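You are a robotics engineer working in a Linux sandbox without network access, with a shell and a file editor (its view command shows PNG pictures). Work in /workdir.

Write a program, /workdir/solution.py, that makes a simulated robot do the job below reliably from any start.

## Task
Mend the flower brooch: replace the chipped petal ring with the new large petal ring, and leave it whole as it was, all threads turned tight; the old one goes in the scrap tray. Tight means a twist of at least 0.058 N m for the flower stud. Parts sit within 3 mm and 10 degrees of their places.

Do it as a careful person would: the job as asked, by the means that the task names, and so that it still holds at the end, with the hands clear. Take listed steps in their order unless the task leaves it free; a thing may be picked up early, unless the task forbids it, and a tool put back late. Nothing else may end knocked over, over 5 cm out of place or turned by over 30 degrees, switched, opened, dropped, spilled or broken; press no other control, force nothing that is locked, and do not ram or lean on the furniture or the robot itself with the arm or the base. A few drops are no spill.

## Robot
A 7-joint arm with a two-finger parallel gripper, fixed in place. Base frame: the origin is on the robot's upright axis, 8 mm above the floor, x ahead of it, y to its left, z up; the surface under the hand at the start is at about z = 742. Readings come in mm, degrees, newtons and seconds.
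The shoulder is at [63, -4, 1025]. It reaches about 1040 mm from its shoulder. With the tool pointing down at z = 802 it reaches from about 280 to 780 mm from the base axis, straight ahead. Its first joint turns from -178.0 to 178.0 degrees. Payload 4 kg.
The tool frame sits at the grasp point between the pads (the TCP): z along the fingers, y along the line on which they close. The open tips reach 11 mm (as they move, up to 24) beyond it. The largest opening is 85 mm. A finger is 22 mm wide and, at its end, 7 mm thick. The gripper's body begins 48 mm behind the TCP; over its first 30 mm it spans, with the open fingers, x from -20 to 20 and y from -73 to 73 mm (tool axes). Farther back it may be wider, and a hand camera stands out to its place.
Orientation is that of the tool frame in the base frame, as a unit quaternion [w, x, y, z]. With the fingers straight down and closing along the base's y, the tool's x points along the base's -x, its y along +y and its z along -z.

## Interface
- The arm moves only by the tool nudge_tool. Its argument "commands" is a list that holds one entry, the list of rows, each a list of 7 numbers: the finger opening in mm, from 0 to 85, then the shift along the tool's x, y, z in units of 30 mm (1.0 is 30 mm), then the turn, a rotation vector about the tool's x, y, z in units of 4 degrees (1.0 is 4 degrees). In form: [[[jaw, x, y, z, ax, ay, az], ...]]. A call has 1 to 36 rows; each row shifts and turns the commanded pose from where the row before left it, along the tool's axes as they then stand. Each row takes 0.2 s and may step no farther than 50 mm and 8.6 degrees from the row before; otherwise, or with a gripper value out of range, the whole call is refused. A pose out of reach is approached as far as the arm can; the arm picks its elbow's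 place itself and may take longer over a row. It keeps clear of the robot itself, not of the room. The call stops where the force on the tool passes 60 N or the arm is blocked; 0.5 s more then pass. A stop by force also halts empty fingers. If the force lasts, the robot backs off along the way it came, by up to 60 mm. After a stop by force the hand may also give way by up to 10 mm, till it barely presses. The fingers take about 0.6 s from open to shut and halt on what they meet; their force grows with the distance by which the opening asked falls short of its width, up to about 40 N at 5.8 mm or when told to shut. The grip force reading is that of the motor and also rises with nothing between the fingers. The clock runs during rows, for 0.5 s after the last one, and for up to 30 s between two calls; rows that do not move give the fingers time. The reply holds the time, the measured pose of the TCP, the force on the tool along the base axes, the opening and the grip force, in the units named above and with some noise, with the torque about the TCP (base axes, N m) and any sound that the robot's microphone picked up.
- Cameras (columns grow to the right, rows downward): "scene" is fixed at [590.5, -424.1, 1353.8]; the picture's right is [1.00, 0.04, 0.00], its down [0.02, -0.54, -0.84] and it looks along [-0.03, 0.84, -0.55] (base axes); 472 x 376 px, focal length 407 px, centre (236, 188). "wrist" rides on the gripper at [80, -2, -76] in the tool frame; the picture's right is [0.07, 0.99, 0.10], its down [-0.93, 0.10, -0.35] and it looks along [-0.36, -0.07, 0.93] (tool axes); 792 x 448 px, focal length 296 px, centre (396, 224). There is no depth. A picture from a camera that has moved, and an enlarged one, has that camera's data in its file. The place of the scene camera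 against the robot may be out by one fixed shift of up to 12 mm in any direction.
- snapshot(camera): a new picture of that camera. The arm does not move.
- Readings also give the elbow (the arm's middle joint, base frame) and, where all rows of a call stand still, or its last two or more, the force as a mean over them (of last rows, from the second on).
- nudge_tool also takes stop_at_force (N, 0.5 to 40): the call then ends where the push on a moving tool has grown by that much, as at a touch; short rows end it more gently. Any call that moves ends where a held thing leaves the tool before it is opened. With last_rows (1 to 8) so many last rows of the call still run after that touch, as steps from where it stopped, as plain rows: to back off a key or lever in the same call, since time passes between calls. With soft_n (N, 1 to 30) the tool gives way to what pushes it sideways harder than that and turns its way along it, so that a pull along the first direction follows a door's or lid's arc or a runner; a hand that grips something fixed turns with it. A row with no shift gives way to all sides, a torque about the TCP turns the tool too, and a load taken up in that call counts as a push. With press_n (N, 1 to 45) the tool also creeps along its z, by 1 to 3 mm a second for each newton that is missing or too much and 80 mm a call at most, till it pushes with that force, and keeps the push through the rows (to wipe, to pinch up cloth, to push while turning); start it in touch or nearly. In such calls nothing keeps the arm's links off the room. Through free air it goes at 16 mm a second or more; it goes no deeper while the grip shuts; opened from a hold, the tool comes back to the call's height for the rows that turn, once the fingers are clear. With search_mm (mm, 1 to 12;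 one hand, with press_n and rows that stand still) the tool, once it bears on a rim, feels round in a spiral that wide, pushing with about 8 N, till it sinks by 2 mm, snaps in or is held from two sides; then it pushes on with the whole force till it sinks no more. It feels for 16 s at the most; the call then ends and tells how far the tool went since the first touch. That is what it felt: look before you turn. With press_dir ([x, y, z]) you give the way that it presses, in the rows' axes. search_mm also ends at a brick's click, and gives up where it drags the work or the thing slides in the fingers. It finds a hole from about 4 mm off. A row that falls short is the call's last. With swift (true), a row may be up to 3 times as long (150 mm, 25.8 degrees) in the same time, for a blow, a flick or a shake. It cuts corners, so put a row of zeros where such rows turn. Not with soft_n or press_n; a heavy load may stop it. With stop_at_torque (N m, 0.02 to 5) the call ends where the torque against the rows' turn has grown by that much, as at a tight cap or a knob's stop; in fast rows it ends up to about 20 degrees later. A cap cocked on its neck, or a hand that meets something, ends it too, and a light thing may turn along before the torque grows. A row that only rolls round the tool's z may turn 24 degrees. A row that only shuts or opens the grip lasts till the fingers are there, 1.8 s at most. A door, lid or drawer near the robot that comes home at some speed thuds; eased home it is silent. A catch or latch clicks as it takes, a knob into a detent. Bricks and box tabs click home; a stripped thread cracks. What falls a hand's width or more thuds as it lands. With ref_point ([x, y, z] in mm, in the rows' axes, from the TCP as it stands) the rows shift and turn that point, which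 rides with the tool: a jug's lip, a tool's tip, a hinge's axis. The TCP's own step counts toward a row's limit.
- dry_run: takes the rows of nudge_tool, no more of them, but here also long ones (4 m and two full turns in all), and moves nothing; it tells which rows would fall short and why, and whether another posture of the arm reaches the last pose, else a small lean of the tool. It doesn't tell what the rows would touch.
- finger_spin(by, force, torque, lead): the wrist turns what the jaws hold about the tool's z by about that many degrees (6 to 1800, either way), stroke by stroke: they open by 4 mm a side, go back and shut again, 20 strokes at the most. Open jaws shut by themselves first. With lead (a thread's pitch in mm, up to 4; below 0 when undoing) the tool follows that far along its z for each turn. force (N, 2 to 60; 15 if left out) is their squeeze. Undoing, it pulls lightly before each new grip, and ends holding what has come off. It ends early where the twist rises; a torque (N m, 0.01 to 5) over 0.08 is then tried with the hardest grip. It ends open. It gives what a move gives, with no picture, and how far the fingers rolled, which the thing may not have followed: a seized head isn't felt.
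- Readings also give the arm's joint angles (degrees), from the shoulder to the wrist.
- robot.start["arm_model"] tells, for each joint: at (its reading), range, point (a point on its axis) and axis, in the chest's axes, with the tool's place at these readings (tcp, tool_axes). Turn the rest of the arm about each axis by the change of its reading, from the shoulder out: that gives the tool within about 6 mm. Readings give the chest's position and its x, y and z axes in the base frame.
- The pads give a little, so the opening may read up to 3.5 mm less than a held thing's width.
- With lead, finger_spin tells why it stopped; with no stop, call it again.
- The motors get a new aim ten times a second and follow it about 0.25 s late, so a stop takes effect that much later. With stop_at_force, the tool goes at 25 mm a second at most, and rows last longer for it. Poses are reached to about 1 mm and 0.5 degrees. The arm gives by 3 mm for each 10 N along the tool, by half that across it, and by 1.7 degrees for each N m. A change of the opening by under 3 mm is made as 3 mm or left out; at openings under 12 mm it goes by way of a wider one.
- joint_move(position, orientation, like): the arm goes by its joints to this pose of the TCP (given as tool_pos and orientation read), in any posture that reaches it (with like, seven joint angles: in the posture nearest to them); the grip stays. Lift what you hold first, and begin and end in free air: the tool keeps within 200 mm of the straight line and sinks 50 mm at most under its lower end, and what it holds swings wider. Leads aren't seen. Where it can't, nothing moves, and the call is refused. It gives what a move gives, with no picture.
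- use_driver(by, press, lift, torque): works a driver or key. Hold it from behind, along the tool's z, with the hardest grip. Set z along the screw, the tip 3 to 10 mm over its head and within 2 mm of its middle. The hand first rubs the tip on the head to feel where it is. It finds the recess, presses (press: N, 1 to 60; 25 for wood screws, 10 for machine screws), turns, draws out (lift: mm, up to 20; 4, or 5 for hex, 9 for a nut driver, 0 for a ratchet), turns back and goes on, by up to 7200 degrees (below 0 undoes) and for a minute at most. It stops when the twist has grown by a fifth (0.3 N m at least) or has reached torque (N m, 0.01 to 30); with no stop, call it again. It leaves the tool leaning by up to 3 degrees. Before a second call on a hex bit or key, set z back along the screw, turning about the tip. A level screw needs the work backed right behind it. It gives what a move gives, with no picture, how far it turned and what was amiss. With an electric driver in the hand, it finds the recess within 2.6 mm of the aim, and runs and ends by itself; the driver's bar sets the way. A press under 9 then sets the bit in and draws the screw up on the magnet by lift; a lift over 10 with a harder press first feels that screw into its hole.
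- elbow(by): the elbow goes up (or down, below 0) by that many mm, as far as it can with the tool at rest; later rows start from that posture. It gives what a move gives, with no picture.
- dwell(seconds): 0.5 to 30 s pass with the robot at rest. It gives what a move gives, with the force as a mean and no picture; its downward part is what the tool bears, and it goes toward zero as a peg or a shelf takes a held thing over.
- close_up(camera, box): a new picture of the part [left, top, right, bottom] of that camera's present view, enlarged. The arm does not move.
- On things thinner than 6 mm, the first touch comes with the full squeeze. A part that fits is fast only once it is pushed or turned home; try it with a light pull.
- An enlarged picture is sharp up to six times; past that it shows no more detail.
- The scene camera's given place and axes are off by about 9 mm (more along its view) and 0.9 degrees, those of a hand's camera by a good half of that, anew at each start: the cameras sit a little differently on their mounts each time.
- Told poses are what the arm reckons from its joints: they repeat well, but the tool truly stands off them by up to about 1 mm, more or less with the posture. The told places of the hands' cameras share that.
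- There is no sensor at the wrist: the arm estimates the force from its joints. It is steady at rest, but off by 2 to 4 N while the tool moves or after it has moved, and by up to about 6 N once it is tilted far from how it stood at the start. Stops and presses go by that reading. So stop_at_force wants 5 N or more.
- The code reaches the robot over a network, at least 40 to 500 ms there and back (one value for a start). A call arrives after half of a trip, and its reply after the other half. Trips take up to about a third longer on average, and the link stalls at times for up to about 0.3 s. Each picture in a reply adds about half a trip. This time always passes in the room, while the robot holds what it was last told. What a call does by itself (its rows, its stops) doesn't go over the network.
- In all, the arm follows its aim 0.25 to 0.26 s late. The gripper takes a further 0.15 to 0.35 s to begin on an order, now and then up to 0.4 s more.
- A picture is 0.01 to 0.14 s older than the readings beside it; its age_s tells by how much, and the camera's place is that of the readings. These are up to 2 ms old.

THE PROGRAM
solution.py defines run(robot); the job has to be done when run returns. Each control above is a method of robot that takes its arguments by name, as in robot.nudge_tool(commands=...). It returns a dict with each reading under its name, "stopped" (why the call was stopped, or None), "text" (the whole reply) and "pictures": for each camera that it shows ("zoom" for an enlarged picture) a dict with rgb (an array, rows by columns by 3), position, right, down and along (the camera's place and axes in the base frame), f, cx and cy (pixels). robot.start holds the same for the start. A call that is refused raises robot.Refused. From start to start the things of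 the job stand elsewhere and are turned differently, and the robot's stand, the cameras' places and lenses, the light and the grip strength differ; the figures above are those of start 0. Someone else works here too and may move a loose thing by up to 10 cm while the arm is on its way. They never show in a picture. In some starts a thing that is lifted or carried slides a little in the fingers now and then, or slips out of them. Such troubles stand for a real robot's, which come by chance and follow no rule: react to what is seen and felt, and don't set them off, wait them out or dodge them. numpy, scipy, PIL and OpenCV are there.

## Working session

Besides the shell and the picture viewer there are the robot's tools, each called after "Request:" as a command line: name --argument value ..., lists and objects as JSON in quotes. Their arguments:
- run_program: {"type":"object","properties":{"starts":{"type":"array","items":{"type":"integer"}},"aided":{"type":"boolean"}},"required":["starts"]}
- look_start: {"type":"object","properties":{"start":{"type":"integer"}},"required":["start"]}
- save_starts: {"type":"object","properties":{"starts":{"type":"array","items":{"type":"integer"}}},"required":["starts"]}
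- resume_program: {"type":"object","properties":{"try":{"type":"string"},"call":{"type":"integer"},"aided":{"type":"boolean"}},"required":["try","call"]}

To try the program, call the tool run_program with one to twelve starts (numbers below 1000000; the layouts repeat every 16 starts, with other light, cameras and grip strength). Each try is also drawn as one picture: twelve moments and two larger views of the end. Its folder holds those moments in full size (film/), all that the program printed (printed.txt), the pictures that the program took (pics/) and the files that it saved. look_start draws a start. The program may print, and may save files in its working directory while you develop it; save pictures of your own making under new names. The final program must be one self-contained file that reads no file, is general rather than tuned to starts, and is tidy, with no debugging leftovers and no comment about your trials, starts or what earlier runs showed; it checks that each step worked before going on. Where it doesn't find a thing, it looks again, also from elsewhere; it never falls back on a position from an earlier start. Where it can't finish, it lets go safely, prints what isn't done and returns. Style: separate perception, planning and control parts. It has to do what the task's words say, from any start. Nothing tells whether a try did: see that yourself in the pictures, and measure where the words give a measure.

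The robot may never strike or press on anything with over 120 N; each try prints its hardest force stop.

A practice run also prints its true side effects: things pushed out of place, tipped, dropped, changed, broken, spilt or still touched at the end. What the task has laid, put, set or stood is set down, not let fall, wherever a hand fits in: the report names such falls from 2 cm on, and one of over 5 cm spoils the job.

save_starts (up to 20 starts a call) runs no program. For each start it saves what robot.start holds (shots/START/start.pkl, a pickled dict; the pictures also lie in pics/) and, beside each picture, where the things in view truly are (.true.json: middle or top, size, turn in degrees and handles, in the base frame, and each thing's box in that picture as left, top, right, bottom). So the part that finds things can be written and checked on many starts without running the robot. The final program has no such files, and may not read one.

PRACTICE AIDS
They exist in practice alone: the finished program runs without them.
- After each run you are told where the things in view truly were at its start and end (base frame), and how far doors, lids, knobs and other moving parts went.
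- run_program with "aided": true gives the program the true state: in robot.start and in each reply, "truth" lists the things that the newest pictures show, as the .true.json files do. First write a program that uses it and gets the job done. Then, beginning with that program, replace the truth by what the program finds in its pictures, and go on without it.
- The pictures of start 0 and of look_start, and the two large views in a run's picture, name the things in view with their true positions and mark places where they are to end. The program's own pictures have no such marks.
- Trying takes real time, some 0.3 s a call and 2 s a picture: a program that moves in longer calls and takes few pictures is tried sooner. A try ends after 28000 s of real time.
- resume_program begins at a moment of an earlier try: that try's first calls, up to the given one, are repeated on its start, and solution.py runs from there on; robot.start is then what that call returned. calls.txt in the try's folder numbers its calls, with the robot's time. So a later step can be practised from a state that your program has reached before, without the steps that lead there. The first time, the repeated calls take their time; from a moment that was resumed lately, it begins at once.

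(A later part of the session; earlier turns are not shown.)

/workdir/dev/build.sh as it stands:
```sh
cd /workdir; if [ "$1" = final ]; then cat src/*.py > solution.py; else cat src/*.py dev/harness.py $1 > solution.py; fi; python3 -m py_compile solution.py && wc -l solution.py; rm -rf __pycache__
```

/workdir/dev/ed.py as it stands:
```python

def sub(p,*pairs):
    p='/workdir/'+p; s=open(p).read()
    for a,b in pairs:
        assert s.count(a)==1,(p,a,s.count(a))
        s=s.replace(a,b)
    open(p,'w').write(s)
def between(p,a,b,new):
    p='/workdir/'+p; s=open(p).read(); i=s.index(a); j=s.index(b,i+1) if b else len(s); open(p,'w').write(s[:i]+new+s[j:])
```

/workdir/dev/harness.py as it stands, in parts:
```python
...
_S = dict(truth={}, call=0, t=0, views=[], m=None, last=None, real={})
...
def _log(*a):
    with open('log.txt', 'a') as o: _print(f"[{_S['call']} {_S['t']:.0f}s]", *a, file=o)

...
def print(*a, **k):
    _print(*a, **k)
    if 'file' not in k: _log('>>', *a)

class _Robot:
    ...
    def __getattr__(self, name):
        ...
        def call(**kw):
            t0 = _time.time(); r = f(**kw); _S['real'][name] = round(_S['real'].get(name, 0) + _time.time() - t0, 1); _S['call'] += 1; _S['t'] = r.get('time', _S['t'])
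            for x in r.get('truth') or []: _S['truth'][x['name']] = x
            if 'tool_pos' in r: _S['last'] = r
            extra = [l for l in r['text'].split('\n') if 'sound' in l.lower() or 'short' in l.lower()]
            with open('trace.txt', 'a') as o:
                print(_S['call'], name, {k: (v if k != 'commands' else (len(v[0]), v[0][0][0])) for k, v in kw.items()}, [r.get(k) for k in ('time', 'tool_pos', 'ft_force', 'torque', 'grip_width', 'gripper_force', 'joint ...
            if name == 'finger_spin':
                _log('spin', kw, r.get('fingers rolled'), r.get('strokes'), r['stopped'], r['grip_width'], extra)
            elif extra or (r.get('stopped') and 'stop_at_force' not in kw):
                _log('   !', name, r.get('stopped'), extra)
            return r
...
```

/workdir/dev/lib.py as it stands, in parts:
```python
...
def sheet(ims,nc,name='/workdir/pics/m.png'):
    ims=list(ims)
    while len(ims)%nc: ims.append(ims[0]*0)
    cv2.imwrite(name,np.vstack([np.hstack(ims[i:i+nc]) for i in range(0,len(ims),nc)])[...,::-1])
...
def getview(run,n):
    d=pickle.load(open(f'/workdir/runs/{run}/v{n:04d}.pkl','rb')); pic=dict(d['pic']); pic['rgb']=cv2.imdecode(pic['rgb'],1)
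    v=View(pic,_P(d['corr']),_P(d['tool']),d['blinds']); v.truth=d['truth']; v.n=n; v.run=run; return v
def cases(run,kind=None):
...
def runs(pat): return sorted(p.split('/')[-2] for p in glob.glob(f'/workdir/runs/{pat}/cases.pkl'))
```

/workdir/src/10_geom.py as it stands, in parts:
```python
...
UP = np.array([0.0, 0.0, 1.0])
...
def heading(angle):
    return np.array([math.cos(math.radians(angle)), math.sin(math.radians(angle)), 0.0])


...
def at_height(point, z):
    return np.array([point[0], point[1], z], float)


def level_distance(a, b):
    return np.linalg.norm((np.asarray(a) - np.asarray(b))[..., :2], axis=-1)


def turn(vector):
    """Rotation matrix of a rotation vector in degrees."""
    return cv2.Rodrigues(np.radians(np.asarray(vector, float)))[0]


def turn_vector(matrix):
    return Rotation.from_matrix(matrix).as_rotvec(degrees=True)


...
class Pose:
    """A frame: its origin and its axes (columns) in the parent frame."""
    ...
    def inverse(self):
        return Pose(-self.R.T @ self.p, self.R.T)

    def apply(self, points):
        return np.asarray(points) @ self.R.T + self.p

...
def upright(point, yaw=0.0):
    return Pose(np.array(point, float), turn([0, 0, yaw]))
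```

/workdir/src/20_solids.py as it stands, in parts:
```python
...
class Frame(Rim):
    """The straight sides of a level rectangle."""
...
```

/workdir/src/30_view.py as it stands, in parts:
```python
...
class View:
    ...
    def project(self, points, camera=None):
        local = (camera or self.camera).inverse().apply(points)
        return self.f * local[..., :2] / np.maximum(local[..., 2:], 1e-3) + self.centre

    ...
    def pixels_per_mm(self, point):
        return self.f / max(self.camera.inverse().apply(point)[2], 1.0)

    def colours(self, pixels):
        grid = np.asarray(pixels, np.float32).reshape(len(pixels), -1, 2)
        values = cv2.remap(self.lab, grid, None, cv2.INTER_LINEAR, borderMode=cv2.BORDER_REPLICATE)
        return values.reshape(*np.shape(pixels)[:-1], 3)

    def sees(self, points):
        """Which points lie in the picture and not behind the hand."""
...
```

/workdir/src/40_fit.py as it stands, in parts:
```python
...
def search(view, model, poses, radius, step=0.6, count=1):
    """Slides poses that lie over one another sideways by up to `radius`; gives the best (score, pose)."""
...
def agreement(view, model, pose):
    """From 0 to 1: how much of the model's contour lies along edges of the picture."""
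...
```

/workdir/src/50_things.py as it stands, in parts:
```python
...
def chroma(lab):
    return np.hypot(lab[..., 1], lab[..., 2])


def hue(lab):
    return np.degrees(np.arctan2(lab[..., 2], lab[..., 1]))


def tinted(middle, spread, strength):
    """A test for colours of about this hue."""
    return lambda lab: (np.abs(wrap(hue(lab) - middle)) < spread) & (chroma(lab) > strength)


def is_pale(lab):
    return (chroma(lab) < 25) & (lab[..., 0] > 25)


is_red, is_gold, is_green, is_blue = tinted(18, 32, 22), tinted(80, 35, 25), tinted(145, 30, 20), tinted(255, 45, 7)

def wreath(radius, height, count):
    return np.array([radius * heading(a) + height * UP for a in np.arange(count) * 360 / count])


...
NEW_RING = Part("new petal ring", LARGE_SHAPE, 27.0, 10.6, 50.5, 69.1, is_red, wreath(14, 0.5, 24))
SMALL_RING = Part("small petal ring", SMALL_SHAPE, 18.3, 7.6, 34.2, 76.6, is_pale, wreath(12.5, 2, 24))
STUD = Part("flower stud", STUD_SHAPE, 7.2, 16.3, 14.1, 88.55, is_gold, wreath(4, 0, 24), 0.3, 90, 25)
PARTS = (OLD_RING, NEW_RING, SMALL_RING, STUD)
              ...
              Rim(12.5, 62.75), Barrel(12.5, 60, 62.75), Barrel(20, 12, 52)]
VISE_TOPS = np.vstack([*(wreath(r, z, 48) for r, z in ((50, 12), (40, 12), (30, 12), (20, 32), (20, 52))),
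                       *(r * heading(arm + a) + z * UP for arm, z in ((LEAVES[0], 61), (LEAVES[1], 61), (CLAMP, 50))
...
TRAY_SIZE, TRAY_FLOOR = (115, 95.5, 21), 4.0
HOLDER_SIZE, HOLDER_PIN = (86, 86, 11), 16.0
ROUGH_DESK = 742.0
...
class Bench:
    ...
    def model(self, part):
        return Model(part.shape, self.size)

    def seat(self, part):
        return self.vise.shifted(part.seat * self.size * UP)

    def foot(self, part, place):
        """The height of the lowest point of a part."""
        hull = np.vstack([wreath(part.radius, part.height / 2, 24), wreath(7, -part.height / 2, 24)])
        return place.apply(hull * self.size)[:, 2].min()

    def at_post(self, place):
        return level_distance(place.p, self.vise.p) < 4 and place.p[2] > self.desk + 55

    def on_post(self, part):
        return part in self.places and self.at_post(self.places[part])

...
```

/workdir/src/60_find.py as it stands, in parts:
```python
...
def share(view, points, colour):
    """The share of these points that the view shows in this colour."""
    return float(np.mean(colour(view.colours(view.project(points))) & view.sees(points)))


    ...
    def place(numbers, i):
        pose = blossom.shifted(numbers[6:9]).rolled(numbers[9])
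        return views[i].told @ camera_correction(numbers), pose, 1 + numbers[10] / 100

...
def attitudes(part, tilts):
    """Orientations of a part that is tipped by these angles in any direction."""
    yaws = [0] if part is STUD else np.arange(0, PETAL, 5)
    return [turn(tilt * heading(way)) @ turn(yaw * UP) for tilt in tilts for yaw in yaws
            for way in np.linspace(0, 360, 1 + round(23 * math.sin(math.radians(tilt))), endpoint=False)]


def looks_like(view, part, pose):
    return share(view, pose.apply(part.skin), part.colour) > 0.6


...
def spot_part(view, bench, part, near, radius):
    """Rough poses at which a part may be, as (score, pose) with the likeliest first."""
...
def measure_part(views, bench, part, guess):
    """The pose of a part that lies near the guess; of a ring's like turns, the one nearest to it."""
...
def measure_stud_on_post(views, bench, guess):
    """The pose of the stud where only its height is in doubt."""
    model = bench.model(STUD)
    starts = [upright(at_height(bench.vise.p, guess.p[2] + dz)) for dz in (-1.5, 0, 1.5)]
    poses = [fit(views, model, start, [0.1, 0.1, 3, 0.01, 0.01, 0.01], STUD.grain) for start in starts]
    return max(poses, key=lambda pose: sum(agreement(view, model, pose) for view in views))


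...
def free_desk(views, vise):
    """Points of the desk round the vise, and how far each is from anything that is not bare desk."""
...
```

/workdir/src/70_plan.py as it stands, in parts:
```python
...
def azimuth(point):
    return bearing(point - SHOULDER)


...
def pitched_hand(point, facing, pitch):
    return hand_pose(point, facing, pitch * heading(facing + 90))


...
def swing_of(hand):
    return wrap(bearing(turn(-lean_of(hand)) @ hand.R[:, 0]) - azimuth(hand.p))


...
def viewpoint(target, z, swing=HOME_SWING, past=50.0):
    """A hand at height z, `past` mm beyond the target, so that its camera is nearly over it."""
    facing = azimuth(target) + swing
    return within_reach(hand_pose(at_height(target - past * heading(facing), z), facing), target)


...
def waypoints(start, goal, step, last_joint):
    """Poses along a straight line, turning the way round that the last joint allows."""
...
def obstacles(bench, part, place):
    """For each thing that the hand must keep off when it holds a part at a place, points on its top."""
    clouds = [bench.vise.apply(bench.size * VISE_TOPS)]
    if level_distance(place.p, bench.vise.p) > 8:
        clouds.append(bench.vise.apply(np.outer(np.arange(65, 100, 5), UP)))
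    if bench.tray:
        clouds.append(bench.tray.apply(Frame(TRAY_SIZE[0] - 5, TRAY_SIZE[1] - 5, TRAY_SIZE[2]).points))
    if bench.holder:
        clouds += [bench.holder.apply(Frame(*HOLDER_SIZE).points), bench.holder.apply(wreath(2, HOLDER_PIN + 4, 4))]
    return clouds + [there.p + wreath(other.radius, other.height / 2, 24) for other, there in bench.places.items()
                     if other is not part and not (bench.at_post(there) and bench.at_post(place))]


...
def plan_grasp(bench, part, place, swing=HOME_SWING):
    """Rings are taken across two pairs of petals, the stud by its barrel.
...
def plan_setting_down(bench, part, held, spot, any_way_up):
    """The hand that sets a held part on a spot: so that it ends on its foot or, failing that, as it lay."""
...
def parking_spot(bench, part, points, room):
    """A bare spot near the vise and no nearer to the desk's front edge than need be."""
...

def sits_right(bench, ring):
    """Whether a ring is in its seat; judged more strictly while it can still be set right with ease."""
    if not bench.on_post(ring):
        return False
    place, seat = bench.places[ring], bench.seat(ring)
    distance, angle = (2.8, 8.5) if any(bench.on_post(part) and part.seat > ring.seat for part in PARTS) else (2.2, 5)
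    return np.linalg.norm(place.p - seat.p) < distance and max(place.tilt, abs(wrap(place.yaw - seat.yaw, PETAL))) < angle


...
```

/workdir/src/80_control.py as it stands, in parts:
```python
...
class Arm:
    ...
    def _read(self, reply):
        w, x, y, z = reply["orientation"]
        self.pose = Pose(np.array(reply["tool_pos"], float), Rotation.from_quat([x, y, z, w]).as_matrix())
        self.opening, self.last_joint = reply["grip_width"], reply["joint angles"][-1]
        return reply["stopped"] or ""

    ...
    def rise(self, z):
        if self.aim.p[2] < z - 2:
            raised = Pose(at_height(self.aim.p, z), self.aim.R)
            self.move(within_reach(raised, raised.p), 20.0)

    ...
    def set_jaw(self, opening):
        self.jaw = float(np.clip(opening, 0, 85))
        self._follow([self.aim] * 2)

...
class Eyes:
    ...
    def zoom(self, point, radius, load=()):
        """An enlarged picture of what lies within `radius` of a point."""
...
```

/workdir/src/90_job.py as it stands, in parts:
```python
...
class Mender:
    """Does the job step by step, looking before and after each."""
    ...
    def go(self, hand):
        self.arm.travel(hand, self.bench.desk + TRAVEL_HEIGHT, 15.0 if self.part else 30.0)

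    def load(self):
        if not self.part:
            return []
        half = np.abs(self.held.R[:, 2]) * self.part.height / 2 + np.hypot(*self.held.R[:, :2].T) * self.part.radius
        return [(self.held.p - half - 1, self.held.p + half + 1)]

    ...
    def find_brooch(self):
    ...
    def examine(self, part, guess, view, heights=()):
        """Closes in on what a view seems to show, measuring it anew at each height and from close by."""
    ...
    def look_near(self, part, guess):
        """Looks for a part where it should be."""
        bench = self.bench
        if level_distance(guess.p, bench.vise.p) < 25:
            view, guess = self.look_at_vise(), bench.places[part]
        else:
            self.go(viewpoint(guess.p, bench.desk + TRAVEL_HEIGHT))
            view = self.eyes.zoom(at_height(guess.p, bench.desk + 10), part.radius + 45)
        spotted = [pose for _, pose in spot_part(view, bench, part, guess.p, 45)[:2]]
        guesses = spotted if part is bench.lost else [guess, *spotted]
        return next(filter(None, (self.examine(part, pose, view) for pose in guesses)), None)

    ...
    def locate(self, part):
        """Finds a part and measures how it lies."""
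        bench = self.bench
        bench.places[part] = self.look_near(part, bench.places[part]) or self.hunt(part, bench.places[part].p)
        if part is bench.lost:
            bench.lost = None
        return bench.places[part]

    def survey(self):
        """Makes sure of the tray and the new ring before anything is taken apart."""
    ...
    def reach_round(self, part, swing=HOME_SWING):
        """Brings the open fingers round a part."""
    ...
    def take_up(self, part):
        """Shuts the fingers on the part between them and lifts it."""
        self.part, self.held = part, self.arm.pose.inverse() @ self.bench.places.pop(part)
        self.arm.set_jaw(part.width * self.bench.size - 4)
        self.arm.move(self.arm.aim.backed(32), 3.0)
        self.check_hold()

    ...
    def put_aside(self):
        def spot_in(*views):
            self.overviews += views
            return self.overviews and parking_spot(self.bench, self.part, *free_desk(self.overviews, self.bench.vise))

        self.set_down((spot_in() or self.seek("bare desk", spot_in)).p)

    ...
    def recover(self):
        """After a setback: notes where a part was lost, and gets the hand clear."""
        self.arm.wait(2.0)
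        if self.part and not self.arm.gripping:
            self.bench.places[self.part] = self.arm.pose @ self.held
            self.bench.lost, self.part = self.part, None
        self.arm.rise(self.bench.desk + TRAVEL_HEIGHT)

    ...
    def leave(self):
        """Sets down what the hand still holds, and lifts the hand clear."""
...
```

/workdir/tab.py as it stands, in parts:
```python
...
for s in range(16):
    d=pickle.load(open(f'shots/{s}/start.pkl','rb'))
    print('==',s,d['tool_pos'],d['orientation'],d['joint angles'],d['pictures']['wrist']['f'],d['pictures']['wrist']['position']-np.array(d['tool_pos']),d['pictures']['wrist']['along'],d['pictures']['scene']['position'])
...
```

```bash
cd /workdir && python3 - <<'E'
exec(open('/workdir/dev/ed.py').read())
sub('src/90_job.py',
("self.arm.set_jaw(part.width * self.bench.size - 4)","self.arm.set_jaw(0 if part is STUD else part.width * self.bench.size - 4)"),
("""        guesses = spotted if part is bench.lost else [guess, *spotted]
        return next(filter(None, (self.examine(part, pose, view) for pose in guesses)), None)""",
"""        return next(filter(None, (self.examine(part, pose, view) for pose in (guess, *spotted))), None)"""),
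("self.bench.places[self.part] = self.arm.pose @ self.held\n            self.bench.lost","self.bench.places[self.part] = landing_place(self.bench, self.part, self.arm.pose @ self.held)\n            self.bench.lost"),
("self.eyes.zoom(at_height(guess.p, bench.desk + 10), part.radius + 45)","self.eyes.zoom(guess.p, part.radius + 45)"))
sub('src/70_plan.py',("def sits_right(",'''def landing_place(bench, part, place):
    """Where to look first for a part that fell from a place."""
    if level_distance(place.p, bench.vise.p) < 25:
        return upright(bench.seat(part).p, place.yaw)
    return upright(at_height(place.p, bench.desk + part.height / 2), place.yaw)


def sits_right('''))
E
cat > dev/t5.py <<'E'
exec(open('/workdir/dev/lib.py').read())
for r in runs('010_start[0-3]'):
    k=0
    for c in cases(r):
        b=c['bench']
        if c['kind']=='spot' and c['part'] is STUD and b.on_post(STUD) and c['radius']==30 and k<1:
            k+=1; v=getview(r,c['views'][0]); t=time.time()
            poses=[Pose(b.seat(STUD).p+dz*UP,R) for dz in(-8,0,8) for R in attitudes(STUD,(0,90))]
            s,p=search(v,b.model(STUD),poses,36)[0]
            m=measure_part([v],b,STUD,b.places[STUD])
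            print(r,v.n,'%.2f'%s,p.p-b.seat(STUD).p,p.tilt,looks_like(v,STUD,p),[(round(s,2),p.p-b.vise.p,round(p.tilt)) for s,p in spot_part(v,b,STUD,b.vise.p,45)],'meas',m and (m.p-b.seat(STUD).p,round(m.tilt,1),round(agreement(v,b.model(STUD),m),2)),'%.1fs'%(time.time()-t))
        if c['kind']=='measure' and len(c['views'])==2 and c['result']:
            p=c['result']; part=c['part']
            if part is STUD and b.at_post(p):
                q=measure_stud_on_post([getview(r,n) for n in c['views']],b,p); print('  onpost',q.p-c['truth']['flower stud']['centre'],q.p-p.p)
            elif r[-1]=='0':
                t=time.time(); h=plan_grasp(b,part,p); held=h.inverse()@p; h2=plan_setting_down(b,part,held,b.vise.p+[0,130,0],False)
                print('  grasp',part.name,held.p,round(held.tilt,1),round(swing_of(h)),'down',h2.p-b.vise.p,round(h2.tilt,1),round(swing_of(h2)),'%.1fs'%(time.time()-t))
b.places.pop(STUD,None)
for way in range(0,360,45):
    p=Pose(b.vise.p+[-30,130,7.2],turn(90*heading(way))); t=time.time(); h=plan_grasp(b,STUD,p); held=h.inverse()@p; h2=plan_setting_down(b,STUD,held,b.vise.p+[0,130,0],False); q=h2@held
    print(way,held.p,round(held.tilt,1),'hand',round(h.tilt),round(swing_of(h)),'down',round(h2.tilt,1),round(swing_of(h2)),'part',q.p-b.vise.p,round(q.tilt),round(b.foot(STUD,q)-b.desk,1),'%.1fs'%(time.time()-t))
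p=Pose(b.vise.p+[-30,130,5.3],turn(180*heading(0)));  h=plan_grasp(b,NEW_RING,p); held=h.inverse()@p; h2=plan_setting_down(b,NEW_RING,held,b.vise.p+[0,130,0],False); q=h2@held
print(held.p,round(held.tilt,1),'hand',round(h.tilt),round(swing_of(h)),'down',round(h2.tilt,1),round(swing_of(h2)),'part',q.p-b.vise.p,round(q.tilt))
E
python3 dev/t5.py
```

```text
010_start0 29 0.75 [0. 0. 0.] 0.0 False [] meas None 1.9s
  onpost [ 0.28 -0.22 -0.62] [ 0.   -0.04  0.07]
  onpost [ 0.38 -0.19 -0.32] [ 0.   -0.05  0.09]
  onpost [ 0.31 -0.47 -0.68] [ 0.05 -0.14  0.23]
  grasp small petal ring [ 0.    0.   20.96] 179.3 -131 down [ -0.18 129.97  24.71] 179.5 -28 0.1s
  grasp chipped petal ring [ 0.    0.   17.29] 179.9 -130 down [  0.  130.   22.5] 180.0 -48 0.1s
  grasp new petal ring [-0.69  0.   19.05] 170.1 -58 down [ -2.58 130.46  24.09] 170.0 -49 0.2s
  grasp small petal ring [ 0.    0.   20.96] 179.8 -137 down [  0.   130.    24.72] 180.0 -28 0.2s
  grasp flower stud [ 0.   0.  17.8] 179.3 -89 down [  0.   130.    25.86] 180.0 -98 0.6s
  onpost [ 0.42 -0.46  0.54] [ 0.02 -0.05  0.1 ]
  onpost [ 0.42 -0.27 -0.68] [-0.03  0.01 -0.03]
  onpost [ 0.29 -0.49 -0.17] [ 0.07  0.01 -0.06]
  onpost [0.41 0.48 0.09] [-0.07  0.08 -0.1 ]
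010_start1 29 0.75 [ 0.  -0.6  0. ] 0.0 True [(0.75, array([ 0.  , -0.6 , 89.91]), 0)] meas (array([-0.08, -0.28,  1.17]), 1.5, 0.74) 0.8s
  onpost [ 0.44 -0.35 -0.02] [ 0.03 -0.05  0.06]
  onpost [ 0.37 -0.66  0.19] [-0.01  0.25 -0.39]
  onpost [ 0.33 -0.54 -0.01] [ 0.02 -0.15  0.25]
  onpost [ 0.24 -0.15 -0.31] [ 0.02 -0.11  0.19]
  onpost [ 0.49 -0.11 -0.67] [ 0.02 -0.22  0.35]
  onpost [ 0.2  -0.42  0.11] [ 0.04  0.09 -0.13]
  onpost [ 0.27 -0.24 -0.46] [ 0.03 -0.22  0.3 ]
010_start2 35 0.74 [0. 0. 0.] 0.0 True [(0.74, array([ 0.  ,  0.  , 85.82]), 0)] meas (array([-0.07, -0.28,  0.92]), 1.2, 0.75) 0.8s
  onpost [-0.8   0.11 -0.39] [ 0.02  0.1  -0.17]
  onpost [-0.56  0.07  0.37] [-0.03  0.11 -0.17]
  onpost [-0.71  0.04 -0.72] [-0.   -0.04  0.09]
  onpost [-0.84  0.54 -0.26] [ 0.01  0.06 -0.08]
  onpost [-1.07  0.54  0.11] [ 0.    0.13 -0.2 ]
  onpost [-1.14  1.07 -0.53] [ 0.04 -0.06  0.12]
  onpost [-1.14  0.76  0.08] [ 0.02  0.02 -0.01]
010_start3 29 0.70 [ -7.2 -28.2  -8. ] 0.0 False [] meas (array([ 0.71,  2.05, -2.03]), 158.3, 0.71) 1.9s
  onpost [-0.51 -0.52  0.54] [-0.02 -0.03  0.06]
  onpost [-0.57 -0.64  1.39] [-0.04  0.05 -0.13]
  onpost [-0.49 -0.68  0.54] [-0.09 -0.16  0.28]
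  onpost [-0.27 -0.29  0.14] [-0.07 -0.15  0.26]
  onpost [-0.38 -0.35  0.18] [-0.04 -0.1   0.16]
  onpost [-0.44 -0.4   0.67] [-0.04  0.01 -0.01]
  onpost [-0.49 -0.25  0.58] [-0.   -0.22  0.38]
0 [ 3.46  0.   27.5 ] 120.0 hand 149 60 down 150.0 59 part [  0.   130.     7.02] 90 0.0 0.4s
45 [-3.76  0.   25.49] 110.0 hand 155 -80 down 110.0 110 part [  0.   130.     7.98] 0 -0.0 0.4s
90 [-4.    0.   19.86] 90.0 hand 170 -33 down 106.0 109 part [  0.   130.     9.55] 16 0.0 0.4s
135 [-4.   -0.   19.32] 90.0 hand 175 11 down 106.0 109 part [  0.   130.     9.55] 16 0.0 0.4s
180 [-4.    0.   20.88] 90.0 hand 160 56 down 106.0 110 part [  0.   130.     9.55] 16 0.0 0.4s
225 [-3.06 -0.   25.79] 50.0 hand 138 97 down 140.0 119 part [  0.   130.     7.05] 90 0.0 0.4s
270 [ 3.46  0.   26.19] 120.0 hand 150 -35 down 150.0 69 part [  0.   130.     7.05] 90 0.0 0.4s
315 [ 3.76  0.   21.62] 70.0 hand 159 10 down 160.0 -82 part [  0.   130.     7.02] 90 0.0 0.4s
[-0.69  0.   19.3 ] 10.0 hand 170 78 down 170.0 -92 part [  0.   130.     5.19] 180
```

```bash
cd /workdir && cat > dev/t6.py <<'E'
exec(open('/workdir/dev/lib.py').read())
ims=[]
for r in runs('010_*')+['008_start4','012_start9']:
    c=next(c for c in cases(r,'spot') if c['part'] is STUD); b=c['bench']; v=getview(r,c['views'][0]); p=b.seat(STUD)
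    col=v.colours(v.project(p.apply(STUD.skin)))
    print(r,'L',np.percentile(col[:,0],[10,50,90]),'C',np.percentile(chroma(col),[10,50,90]),'H',np.percentile(hue(col),[10,50,90]))
    u=v.project(p.p).astype(int); ims.append(cv2.resize(v.rgb[u[1]-110:u[1]+110,u[0]-110:u[0]+110],(280,280)))
sheet(ims,5)
E
python3 dev/t6.py
```

```text
010_start0 L [83.89 88.19 92.03] C [28.61 52.23 63.  ] H [110.81 115.29 128.9 ]
010_start1 L [92.57 97.73 98.35] C [36.81 59.81 80.53] H [ 98.49 105.62 107.33]
010_start2 L [92.73 97.64 98.48] C [32.74 56.08 75.15] H [104.25 106.16 107.68]
010_start3 L [78.06 80.57 81.63] C [14.64 26.9  42.98] H [104.9  111.8  118.99]
010_start5 L [86.25 88.7  91.05] C [23.44 47.83 63.49] H [106.07 109.57 114.44]
010_start6 L [88.7  92.11 95.23] C [53.83 73.29 78.86] H [ 99.1  100.58 103.12]
010_start7 L [86.53 91.15 94.53] C [47.7  58.53 72.62] H [100.33 104.25 108.15]
010_start8 L [97.11 97.51 98.38] C [36.11 65.1  86.99] H [103.61 105.22 107.33]
008_start4 L [78.89 84.24 88.04] C [61.6  75.23 79.64] H [ 97.84 101.07 105.82]Traceback (most recent call last):
  File "/workdir/dev/t6.py", line 4, in <module>
    c=next(c for c in cases(r,'spot') if c['part'] is STUD); b=c['bench']; v=getview(r,c['views'][0]); p=b.seat(STUD)
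  File "/workdir/dev/t6.py", line 4, in <genexpr>
    c=next(c for c in cases(r,'spot') if c['part'] is STUD); b=c['bench']; v=getview(r,c['views'][0]); p=b.seat(STUD)
                      ~~~~~^^^^^^^^^^
  File "<string>", line 22, in cases
FileNotFoundError: [Errno 2] No such file or directory: '/workdir/runs/012_start9/cases.pkl'
```

View /workdir/pics/m.png

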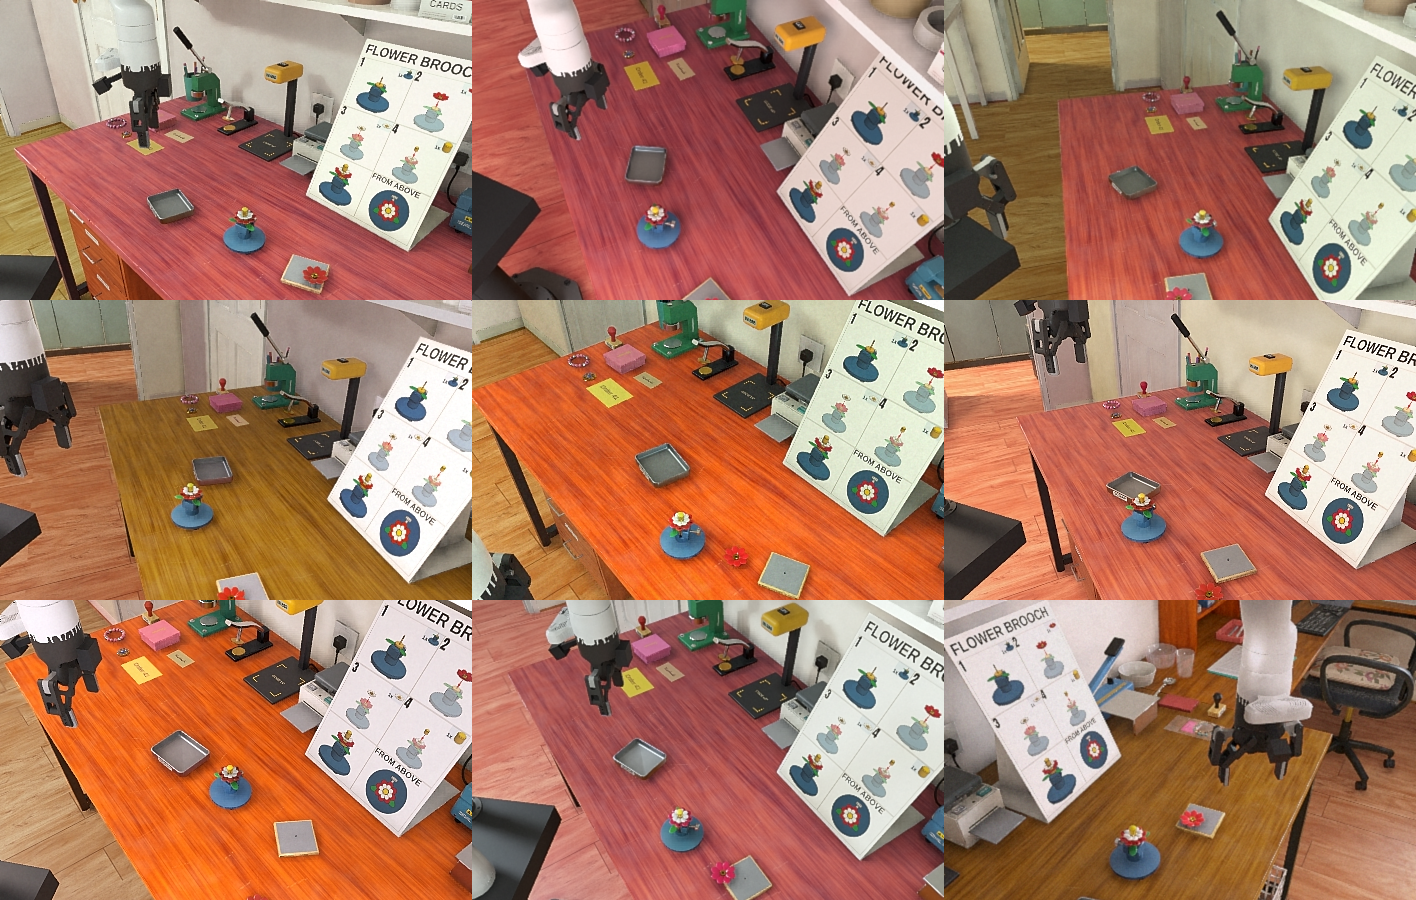

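```bash
cd /workdir && cat > dev/t6.py <<'E'
exec(open('/workdir/dev/lib.py').read())
np.set_printoptions(precision=0)
ims=[]
for r in runs(sys.argv[1]):
    S={}
    for c in cases(r,'measure'):
        if not c['result']: continue
        for n in c['views']:
            v=getview(r,n); part=c['part']; p=c['result']
            col=v.colours(v.project(p.apply(part.skin)))[v.sees(p.apply(part.skin))]
            S.setdefault(part.name[:3].replace('chi','new'),[]).append([*np.percentile(col[:,0],[35]),*np.percentile(chroma(col),[35,65]),*np.percentile(hue(col),[35,65]),100*share(v,p.apply(part.skin),part.colour)])
            if part is STUD and len(S['flo']) in(1,2,8):
                u=v.project(p.p); k=v.pixels_per_mm(p.p)*36; ims.append(cv2.resize(cv2.getRectSubPix(v.rgb,(int(k),int(k)),tuple(u)),(150,150)))
    print(r,' | '.join(f"{k} L{a[:,0].min():.0f} C{a[:,1].min():.0f}-{a[:,2].max():.0f} H{a[:,3].min():.0f}-{a[:,4].max():.0f} sh{a[:,5].min():.0f}" for k,a in((k,np.array(a)) for k,a in S.items())))
sheet(ims,9)
E
python3 dev/t6.py '0[01][08]*'
```

```text
008_start1 flo L84 C55-83 H90-106 sh96
008_start4 flo L25 C34-85 H82-104 sh96 | sma L80 C3-11 H-130-150 sh100 | new L29 C44-69 H31-36 sh88
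010_start0 flo L26 C31-70 H94-115 sh67 | sma L65 C7-10 H-171-168 sh100 | new L39 C32-61 H31-35 sh96
010_start1 flo L26 C35-86 H69-106 sh92 | sma L84 C2-8 H30-105 sh100 | new L33 C50-78 H20-27 sh92
010_start2 flo L22 C25-73 H89-111 sh67 | sma L89 C0-11 H-162-146 sh100 | new L36 C39-60 H14-21 sh100
010_start3 flo L21 C27-72 H80-105 sh79 | sma L87 C3-6 H-77-129 sh100 | new L46 C55-70 H10-19 sh92
010_start5 flo L52 C40-83 H95-112 sh88 | sma L97 C0-3 H-72-107 sh100
010_start6 flo L41 C46-83 H88-102 sh96 | sma L82 C9-19 H78-109 sh100 | new L43 C73-92 H36-38 sh96
010_start7 flo L26 C31-68 H86-106 sh79 | sma L79 C1-6 H-150-164 sh100 | new L35 C46-66 H19-25 sh96
010_start8 flo L32 C38-88 H75-107 sh88 | sma L90 C0-10 H-69-113 sh100 | new L47 C67-86 H37-40 sh96
```

View /workdir/pics/m.png

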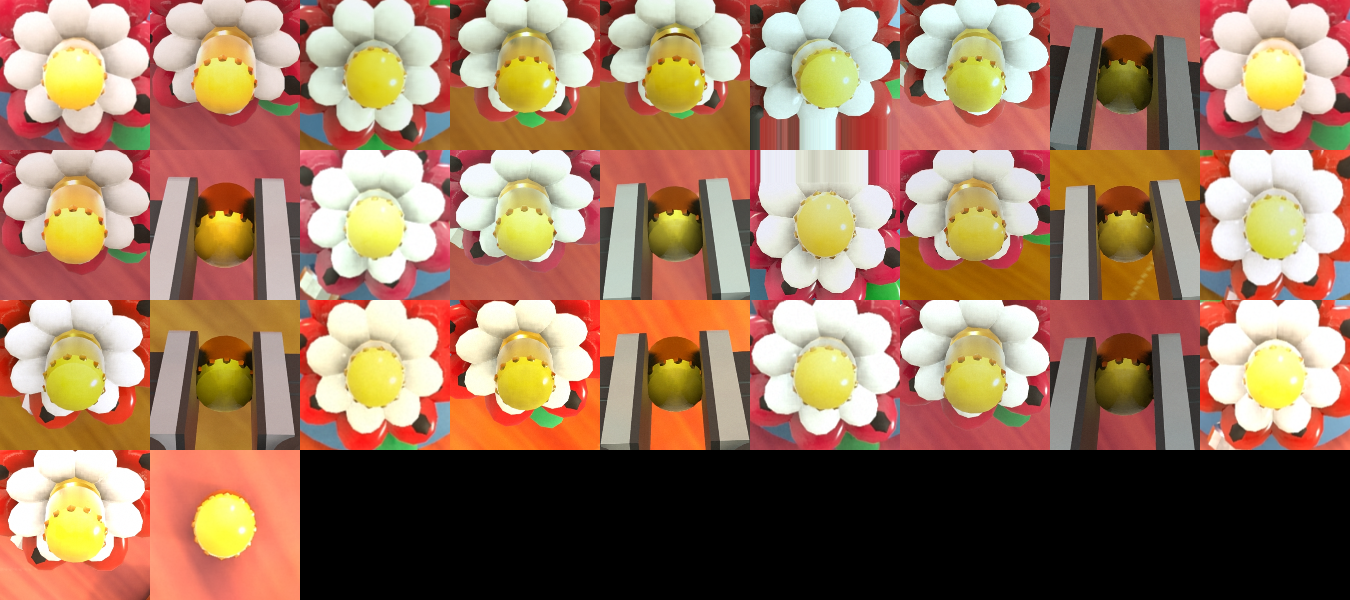

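```bash
cd /workdir && python3 - <<'E'
exec(open('/workdir/dev/ed.py').read())
sub('src/50_things.py',
("(chroma(lab) < 25)","(chroma(lab) < 30)"),
("tinted(18, 32, 22), tinted(80, 35, 25)","tinted(22, 36, 20), tinted(95, 40, 15)"),
("wreath(4, 0, 24), 0.3","wreath(3.5, 5.5, 24), 0.3"),
("((50, 12), (40, 12), (30, 12), (20, 32)","((50, 7), (40, 7), (30, 7), (20, 32)"))
sub('src/70_plan.py',
("        clouds += [bench.holder.apply(Frame(*HOLDER_SIZE).points), bench.holder.apply(wreath(2, HOLDER_PIN + 4, 4))]",
"        clouds += [bench.holder.apply(Frame(*HOLDER_SIZE).points - 5 * UP), bench.holder.apply(wreath(2, HOLDER_PIN, 4))]"))
sub('src/50_things.py',("(86, 86, 11), 16.0","(86, 86, 11), 20.0"))
import pickle
tab=[pickle.load(open(f'shots/{s}/start.pkl','rb'))['tool_pos'][:2] for s in range(16)]
open('dev/harness.py','a').write(f'''

def _which(robot):
    return int(np.argmin(np.linalg.norm(np.array({tab}) - robot.start['tool_pos'][:2], axis=1)))

def _tr(m, tag, *names):
    _log('TRUTH', tag, [(k.split()[0], _S['truth'][k]['centre'], _S['truth'][k]['tilt']) for k in names])

def _drop(m, goal, frac):
    """opens the jaw in mid-carry"""
    a = m.arm; poses = waypoints(a.aim, goal, 15.0, a.last_joint)[:30]; k = int(frac * len(poses)); poses = poses[:k + 4]; rows = []
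    for i, (before, pose) in enumerate(zip([a.aim, *poses], poses)):
        step = before.inverse() @ pose
        rows.append([float(v) for v in (a.jaw if i < k else a.opening + 8, *step.p / 30, *turn_vector(step.R) / 4)])
    a._read(a.robot.nudge_tool(commands=[rows])); a.aim = a.pose; a.set_jaw(a.jaw); _log('DROPPED', m.part.name, a.pose.p)

def _upright_again(m, part, tries=4):
    for k in range(tries):
        try:
            p = m.locate(part)
            if p.tilt < 10 and level_distance(p.p, m.bench.vise.p) > 80: _log('UPRIGHT after', k); return True
            m.reach_round(part); m.take_up(part); m.put_aside()
        except Setback as s:
            _log('SETBACK', s); m.recover()
            if 'not found' in str(s): return False
            if m.part:
                try: m.leave()
                except Setback: return False
                if m.part: m.bench.places[part] = m.arm.pose @ m.held; m.part = None
    return False
''')
E
python3 dev/t6.py '0[01][08]*' | cut -c1-50
cat > dev/x4.py <<'E'

def run(robot):
    n = _which(robot); rng = np.random.default_rng(n)
    m = Mender(_Robot(robot)); m.find_brooch(); m.survey(); a = m.arm; b = m.bench
    if n % 2 == 0:
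        part = NEW_RING
    else:
        part = STUD
        while not m.part: m.step(STUD, 'put aside')
    for k in range(3):
        if not m.part:
            m.locate(part); m.reach_round(part); m.take_up(part)
        spot = parking_spot(b, part, *free_desk(m.overviews, b.vise)).p
        if k == 1 and part is NEW_RING:
            h = pitched_hand(spot + 60 * UP, azimuth(spot), -60); m.go(h); a.set_jaw(70); a.set_jaw(40)
        else:
            m.go(viewpoint(b.vise.p, b.desk + 140, past=0))
            _drop(m, viewpoint(spot, b.desk + 140, past=0), rng.uniform(0.3, 0.7))
        m.recover()
        if not _upright_again(m, part): break
    a.rise(b.desk + 250)
E
sh dev/build.sh dev/x4.py
```

```text
008_start1 flo L75 C64-82 H83-105 sh100
008_start4 flo L22 C30-83 H85-103 sh100 | sma L80 
010_start0 flo L26 C24-70 H96-116 sh92 | sma L65 C
010_start1 flo L29 C36-85 H76-106 sh100 | sma L84 
010_start2 flo L22 C23-71 H95-111 sh100 | sma L89 
010_start3 flo L24 C28-68 H85-105 sh96 | sma L87 C
010_start5 flo L44 C43-82 H94-111 sh100 | sma L97 
010_start6 flo L36 C41-81 H90-102 sh100 | sma L82 
010_start7 flo L25 C18-69 H88-105 sh100 | sma L79 
010_start8 flo L34 C38-85 H79-107 sh96 | sma L90 C
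1655 solution.py
```

Request:
run_program --starts '[0,1,2,3,5,6,7,8]' --aided true

```text
start 0: the program ran to its end; ended at 246 s after 103 calls; force stops 0; side effects: none; picture: runs/013_start0/film.png
truly, at the start (base frame, mm): brooch vise middle [583.0, 286.0, 785.0], turned -34.0 degrees; large petal ring middle [731.0, 163.0, 758.0], turned -21.0 degrees; small petal ring middle [583.0, 286.0, 818.0], turned -34.0 degrees; flower stud middle [583.0, 286.0, 830.0], turned -179.0 degrees; chipped petal ring middle [583.0, 286.0, 810.0], turned -34.0 degrees; brooch scrap top [389.0, 403.0, 746.0], turned -59.0 degrees; scrap tray middle [389.0, 403.0, 753.0], turned -59.0 degrees; petal holder middle [716.0, 182.0, 750.0], turned -21.0 degrees
truly, at the end (base frame, mm): brooch vise middle [583.0, 286.0, 785.0], turned -34.0 degrees; large petal ring middle [572.0, 391.0, 748.0], turned -100.0 degrees; small petal ring middle [583.0, 286.0, 818.0], turned -34.0 degrees; flower stud middle [583.0, 286.0, 830.0], turned -179.0 degrees; chipped petal ring middle [583.0, 286.0, 810.0], turned -34.0 degrees; brooch scrap top [389.0, 403.0, 746.0], turned -59.0 degrees; scrap tray middle [389.0, 403.0, 753.0], turned -59.0 degrees; label printer print button middle [798.0, 594.0, 830.0], slid to -0.0 (shut 0.0, open 2.0); label printer power button middle [749.0, 641.0, 830.0], slid to -0.0 (shut 0.0, open 2.0); petal holder middle [716.0, 182.0, 750.0], turned -21.0 degrees; leaflet middle [927.0, 444.0, 937.0], turned -46.0 degrees; label printer middle [787.0, 630.0, 785.0], turned -44.0 degrees; label printer lid middle [826.0, 669.0, 840.0], turned to -0.0 degrees (shut 0.0, open 100.0); code scanner power button middle [684.0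, 789.0, 1007.0], slid to -0.0 (shut 0.0, open 2.0); label roll middle [825.0, 668.0, 786.0], turned -134.0 degrees; code scanner middle [667.0, 772.0, 873.0], turned -44.0 degrees
truly, parts that move: label printer power button slides from 0 (shut) to 2 (open) mm: -0 at the start, -0 to -0 on the way, -0 at the end; label printer lid turns from 0 (shut) to 100 (open) degrees: -0 at the start, -0 to -0 on the way, -0 at the end; label printer print button slides from 0 (shut) to 2 (open) mm: -0 at the start, -0 to -0 on the way, -0 at the end; code scanner power button slides from 0 (shut) to 2 (open) mm: -0 at the start, -0 to -0 on the way, -0 at the end

start 1: the program ran to its end; ended at 1184 s after 340 calls; force stops 0; side effects: none; picture: runs/013_start1/film.png
truly, at the start (base frame, mm): brooch vise middle [501.0, 263.0, 802.0], turned -77.0 degrees; large petal ring middle [698.0, 138.0, 775.0], turned 53.0 degrees; small petal ring middle [501.0, 263.0, 836.0], turned -77.0 degrees; flower stud middle [501.0, 263.0, 848.0], turned -77.0 degrees; chipped petal ring middle [501.0, 263.0, 828.0], turned -77.0 degrees; brooch scrap top [383.0, 412.0, 762.0], turned -70.0 degrees; scrap tray middle [383.0, 412.0, 769.0], turned -70.0 degrees
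truly, at the end (base frame, mm): brooch vise middle [501.0, 263.0, 802.0], turned -77.0 degrees; large petal ring middle [701.0, 146.0, 775.0], turned 60.0 degrees; small petal ring middle [502.0, 263.0, 836.0], turned -77.0 degrees; flower stud middle [512.0, 391.0, 765.0], turned 121.0 degrees; chipped petal ring middle [502.0, 263.0, 828.0], turned -77.0 degrees; brooch scrap top [383.0, 412.0, 762.0], turned -70.0 degrees; petal holder middle [683.0, 150.0, 767.0], turned -25.0 degrees; leaflet middle [900.0, 474.0, 953.0], turned -39.0 degrees
truly, parts that move: label printer print button slides from 0 (shut) to 2 (open) mm: -0 at the start, -0 to -0 on the way, -0 at the end; label printer power button slides from 0 (shut) to 2 (open) mm: -0 at the start, -0 to -0 on the way, -0 at the end; label printer lid turns from 0 (shut) to 100 (open) degrees: -0 at the start, -0 to -0 on the way, -0 at the end; code scanner power button slides from 0 (shut) to 2 (open) mm: -0 at the start, -0 to -0 on the way, -0 at the end

start 2: the program ran to its end; ended at 464 s after 203 calls; force stops 0; side effects: none; picture: runs/013_start2/film.png
truly, at the start (base frame, mm): brooch vise middle [505.0, 460.0, 797.0], turned -15.0 degrees; large petal ring middle [562.0, 294.0, 770.0], turned -41.0 degrees; small petal ring middle [505.0, 460.0, 829.0], turned -15.0 degrees; flower stud middle [505.0, 460.0, 841.0], turned 137.0 degrees; chipped petal ring middle [505.0, 460.0, 821.0], turned -15.0 degrees; brooch scrap top [235.0, 539.0, 758.0], turned -18.0 degrees
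truly, at the end (base frame, mm): brooch vise middle [505.0, 460.0, 797.0], turned -15.0 degrees; large petal ring middle [416.0, 491.0, 759.0], turned -170.0 degrees; small petal ring middle [505.0, 460.0, 829.0], turned -15.0 degrees; flower stud middle [505.0, 460.0, 841.0], turned 137.0 degrees; chipped petal ring middle [505.0, 460.0, 821.0], turned -15.0 degrees; brooch scrap top [235.0, 539.0, 758.0], turned -18.0 degrees; scrap tray middle [235.0, 539.0, 765.0], turned -18.0 degrees; petal holder middle [563.0, 326.0, 762.0], turned -44.0 degrees; label printer power button middle [589.0, 787.0, 842.0], slid to -0.0 (shut 0.0, open 2.0); leaflet middle [776.0, 604.0, 949.0], turned -41.0 degrees; label printer middle [628.0, 778.0, 797.0], turned -40.0 degrees; label printer lid middle [664.0, 821.0, 852.0], turned to -0.0 degrees (shut 0.0, open 100.0); code scanner power button middle [514.0, 930.0, 1019.0], slid to -0.0 (shut 0.0, open 2.0)
truly, parts that move: label printer power button slides from 0 (shut) to 2 (open) mm: -0 at the start, -0 to -0 on the way, -0 at the end; label printer lid turns from 0 (shut) to 100 (open) degrees: -0 at the start, -0 to -0 on the way, -0 at the end; code scanner power button slides from 0 (shut) to 2 (open) mm: -0 at the start, -0 to -0 on the way, -0 at the end; label printer print button slides from 0 (shut) to 2 (open) mm: -0 at the start, -0 to -0 on the way, -0 at the end; seal embosser handle turns from 0 (shut) to 18 (open) degrees: -0 at the start, -0 to -0 on the way, -0 at the end

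start 3: the program ran to its end; ended at 674 s after 173 calls; force stops 0; side effects: none; picture: runs/013_start3/film.png
truly, at the start (base frame, mm): brooch vise middle [551.0, 179.0, 796.0], turned -81.0 degrees; large petal ring middle [659.0, 94.0, 758.0], turned -36.0 degrees; small petal ring middle [551.0, 179.0, 828.0], turned -81.0 degrees; flower stud middle [551.0, 179.0, 840.0], turned -81.0 degrees; chipped petal ring middle [551.0, 179.0, 821.0], turned -81.0 degrees; brooch scrap top [487.0, 373.0, 757.0], turned -31.0 degrees; petal holder middle [760.0, 62.0, 761.0], turned -40.0 degrees; scrap tray middle [487.0, 373.0, 764.0], turned -31.0 degrees
truly, at the end (base frame, mm): brooch vise middle [551.0, 179.0, 796.0], turned -81.0 degrees; large petal ring middle [659.0, 94.0, 758.0], turned -36.0 degrees; small petal ring middle [551.0, 179.0, 828.0], turned -81.0 degrees; flower stud middle [531.0, 234.0, 760.0], turned 100.0 degrees; chipped petal ring middle [551.0, 179.0, 821.0], turned -81.0 degrees; brooch scrap top [487.0, 373.0, 757.0], turned -31.0 degrees; petal holder middle [760.0, 62.0, 761.0], turned -40.0 degrees
truly, parts that move: label printer print button slides from 0 (shut) to 2 (open) mm: -0 at the start, -0 to -0 on the way, -0 at the end; label printer power button slides from 0 (shut) to 2 (open) mm: -0 at the start, -0 to -0 on the way, -0 at the end; label printer lid turns from 0 (shut) to 100 (open) degrees: -0 at the start, -0 to -0 on the way, -0 at the end

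start 5: the program ran to its end; ended at 851 s after 230 calls; force stops 0; side effects: none; picture: runs/013_start5/film.png
truly, at the start (base frame, mm): brooch vise middle [536.0, 334.0, 797.0], turned -7.0 degrees; large petal ring middle [721.0, 127.0, 769.0], turned -86.0 degrees; small petal ring middle [536.0, 334.0, 830.0], turned -7.0 degrees; flower stud middle [536.0, 334.0, 841.0], turned -7.0 degrees; chipped petal ring middle [536.0, 334.0, 822.0], turned -7.0 degrees; brooch scrap top [497.0, 531.0, 757.0], turned -55.0 degrees; petal holder middle [733.0, 157.0, 762.0], turned -53.0 degrees
truly, at the end (base frame, mm): brooch vise middle [536.0, 334.0, 797.0], turned -7.0 degrees; large petal ring middle [721.0, 127.0, 769.0], turned -86.0 degrees; small petal ring middle [536.0, 334.0, 830.0], turned -7.0 degrees; flower stud middle [537.0, 222.0, 761.0], turned -53.0 degrees; chipped petal ring middle [536.0, 334.0, 822.0], turned -7.0 degrees; brooch scrap top [497.0, 531.0, 757.0], turned -55.0 degrees; scrap tray middle [497.0, 531.0, 764.0], turned -55.0 degrees; order slip middle [325.0, 822.0, 754.0], turned -47.0 degrees
truly, parts that move: label printer power button slides from 0 (shut) to 2 (open) mm: -0 at the start, -0 to -0 on the way, -0 at the end; code scanner power button slides from 0 (shut) to 2 (open) mm: -0 at the start, -0 to -0 on the way, -0 at the end

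start 6: the program ran to its end; ended at 229 s after 104 calls; force stops 0; side effects: none; picture: runs/013_start6/film.png
truly, at the start (base frame, mm): brooch vise middle [574.0, 362.0, 797.0], turned -95.0 degrees; large petal ring middle [689.0, 327.0, 761.0], turned 143.0 degrees; small petal ring middle [574.0, 362.0, 829.0], turned -95.0 degrees; flower stud middle [574.0, 362.0, 841.0], turned -95.0 degrees; chipped petal ring middle [574.0, 362.0, 822.0], turned -95.0 degrees; brooch scrap top [497.0, 586.0, 759.0], turned -54.0 degrees
truly, at the end (base frame, mm): brooch vise middle [574.0, 362.0, 797.0], turned -95.0 degrees; large petal ring middle [489.0, 405.0, 761.0], turned 86.0 degrees; small petal ring middle [574.0, 362.0, 829.0], turned -95.0 degrees; flower stud middle [574.0, 362.0, 841.0], turned -95.0 degrees; chipped petal ring middle [574.0, 362.0, 822.0], turned -95.0 degrees; brooch scrap top [497.0, 586.0, 759.0], turned -54.0 degrees; scrap tray middle [497.0, 586.0, 766.0], turned -54.0 degrees; petal holder middle [787.0, 290.0, 763.0], turned -21.0 degrees
truly, parts that move: label printer print button slides from 0 (shut) to 2 (open) mm: -0 at the start, -0 to -0 on the way, -0 at the end; label printer power button slides from 0 (shut) to 2 (open) mm: -0 at the start, -0 to -0 on the way, -0 at the end

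start 7: the program ran to its end; ended at 562 s after 180 calls; force stops 0; side effects: none; picture: runs/013_start7/film.png
truly, at the start (base frame, mm): brooch vise middle [456.0, 444.0, 792.0], turned -78.0 degrees; large petal ring middle [544.0, 281.0, 764.0], turned -5.0 degrees; small petal ring middle [456.0, 444.0, 826.0], turned -78.0 degrees; flower stud middle [456.0, 444.0, 839.0], turned -78.0 degrees; chipped petal ring middle [456.0, 444.0, 818.0], turned -78.0 degrees; brooch scrap top [265.0, 520.0, 751.0], turned -48.0 degrees; scrap tray middle [265.0, 520.0, 758.0], turned -48.0 degrees; petal holder middle [563.0, 306.0, 756.0], turned -46.0 degrees
truly, at the end (base frame, mm): brooch vise middle [456.0, 444.0, 792.0], turned -78.0 degrees; large petal ring middle [544.0, 281.0, 764.0], turned -5.0 degrees; small petal ring middle [456.0, 444.0, 826.0], turned -78.0 degrees; flower stud middle [393.0, 555.0, 756.0], turned -93.0 degrees; chipped petal ring middle [456.0, 444.0, 818.0], turned -78.0 degrees; brooch scrap top [265.0, 520.0, 751.0], turned -48.0 degrees; scrap tray middle [265.0, 520.0, 758.0], turned -48.0 degrees; label printer power button middle [578.0, 765.0, 835.0], slid to -0.0 (shut 0.0, open 2.0); label printer print button middle [631.0, 722.0, 835.0], slid to -0.0 (shut 0.0, open 2.0); label printer middle [617.0, 757.0, 790.0], turned -39.0 degrees; petal holder middle [563.0, 306.0, 756.0], turned -46.0 degrees; label printer lid middle [652.0, 800.0, 845.0], turned to -0.0 degrees (shut 0.0, open 100.0); code scanner middle [484.0, 887.0, 878.0], turned -39.0 degrees; label roll middle [651.0, 798.0, 793.0], turned -129.0 degrees; leaflet middle [789.0, 604.0, 942.0], turned -41.0 degrees
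truly, parts that move: label printer print button slides from 0 (shut) to 2 (open) mm: -0 at the start, -0 to -0 on the way, -0 at the end; label printer power button slides from 0 (shut) to 2 (open) mm: -0 at the start, -0 to -0 on the way, -0 at the end; label printer lid turns from 0 (shut) to 100 (open) degrees: -0 at the start, -0 to -0 on the way, -0 at the end

start 8: the program ran to its end; ended at 428 s after 196 calls; force stops 0; side effects: none; picture: runs/013_start8/film.png
truly, at the start (base frame, mm): brooch vise middle [445.0, 297.0, 787.0], turned -12.0 degrees; large petal ring middle [648.0, 165.0, 748.0], turned -80.0 degrees; small petal ring middle [445.0, 297.0, 820.0], turned -12.0 degrees; flower stud middle [445.0, 297.0, 832.0], turned -12.0 degrees; chipped petal ring middle [445.0, 297.0, 812.0], turned -12.0 degrees; brooch scrap top [349.0, 428.0, 747.0], turned -17.0 degrees; scrap tray middle [349.0, 428.0, 753.0], turned -17.0 degrees
truly, at the end (base frame, mm): 
truly, parts that move: label printer power button slides from 0 (shut) to 2 (open) mm: -0 at the start, -0 to -0 on the way, -0 at the end; label printer lid turns from 0 (shut) to 100 (open) degrees: -0 at the start, -0 to -0 on the way, -0 at the end; code scanner power button slides from 0 (shut) to 2 (open) mm: -0 at the start, -0 to -0 on the way, -0 at the end; label printer print button slides from 0 (shut) to 2 (open) mm: -0 at the start, -0 to -0 on the way, -0 at the end
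```

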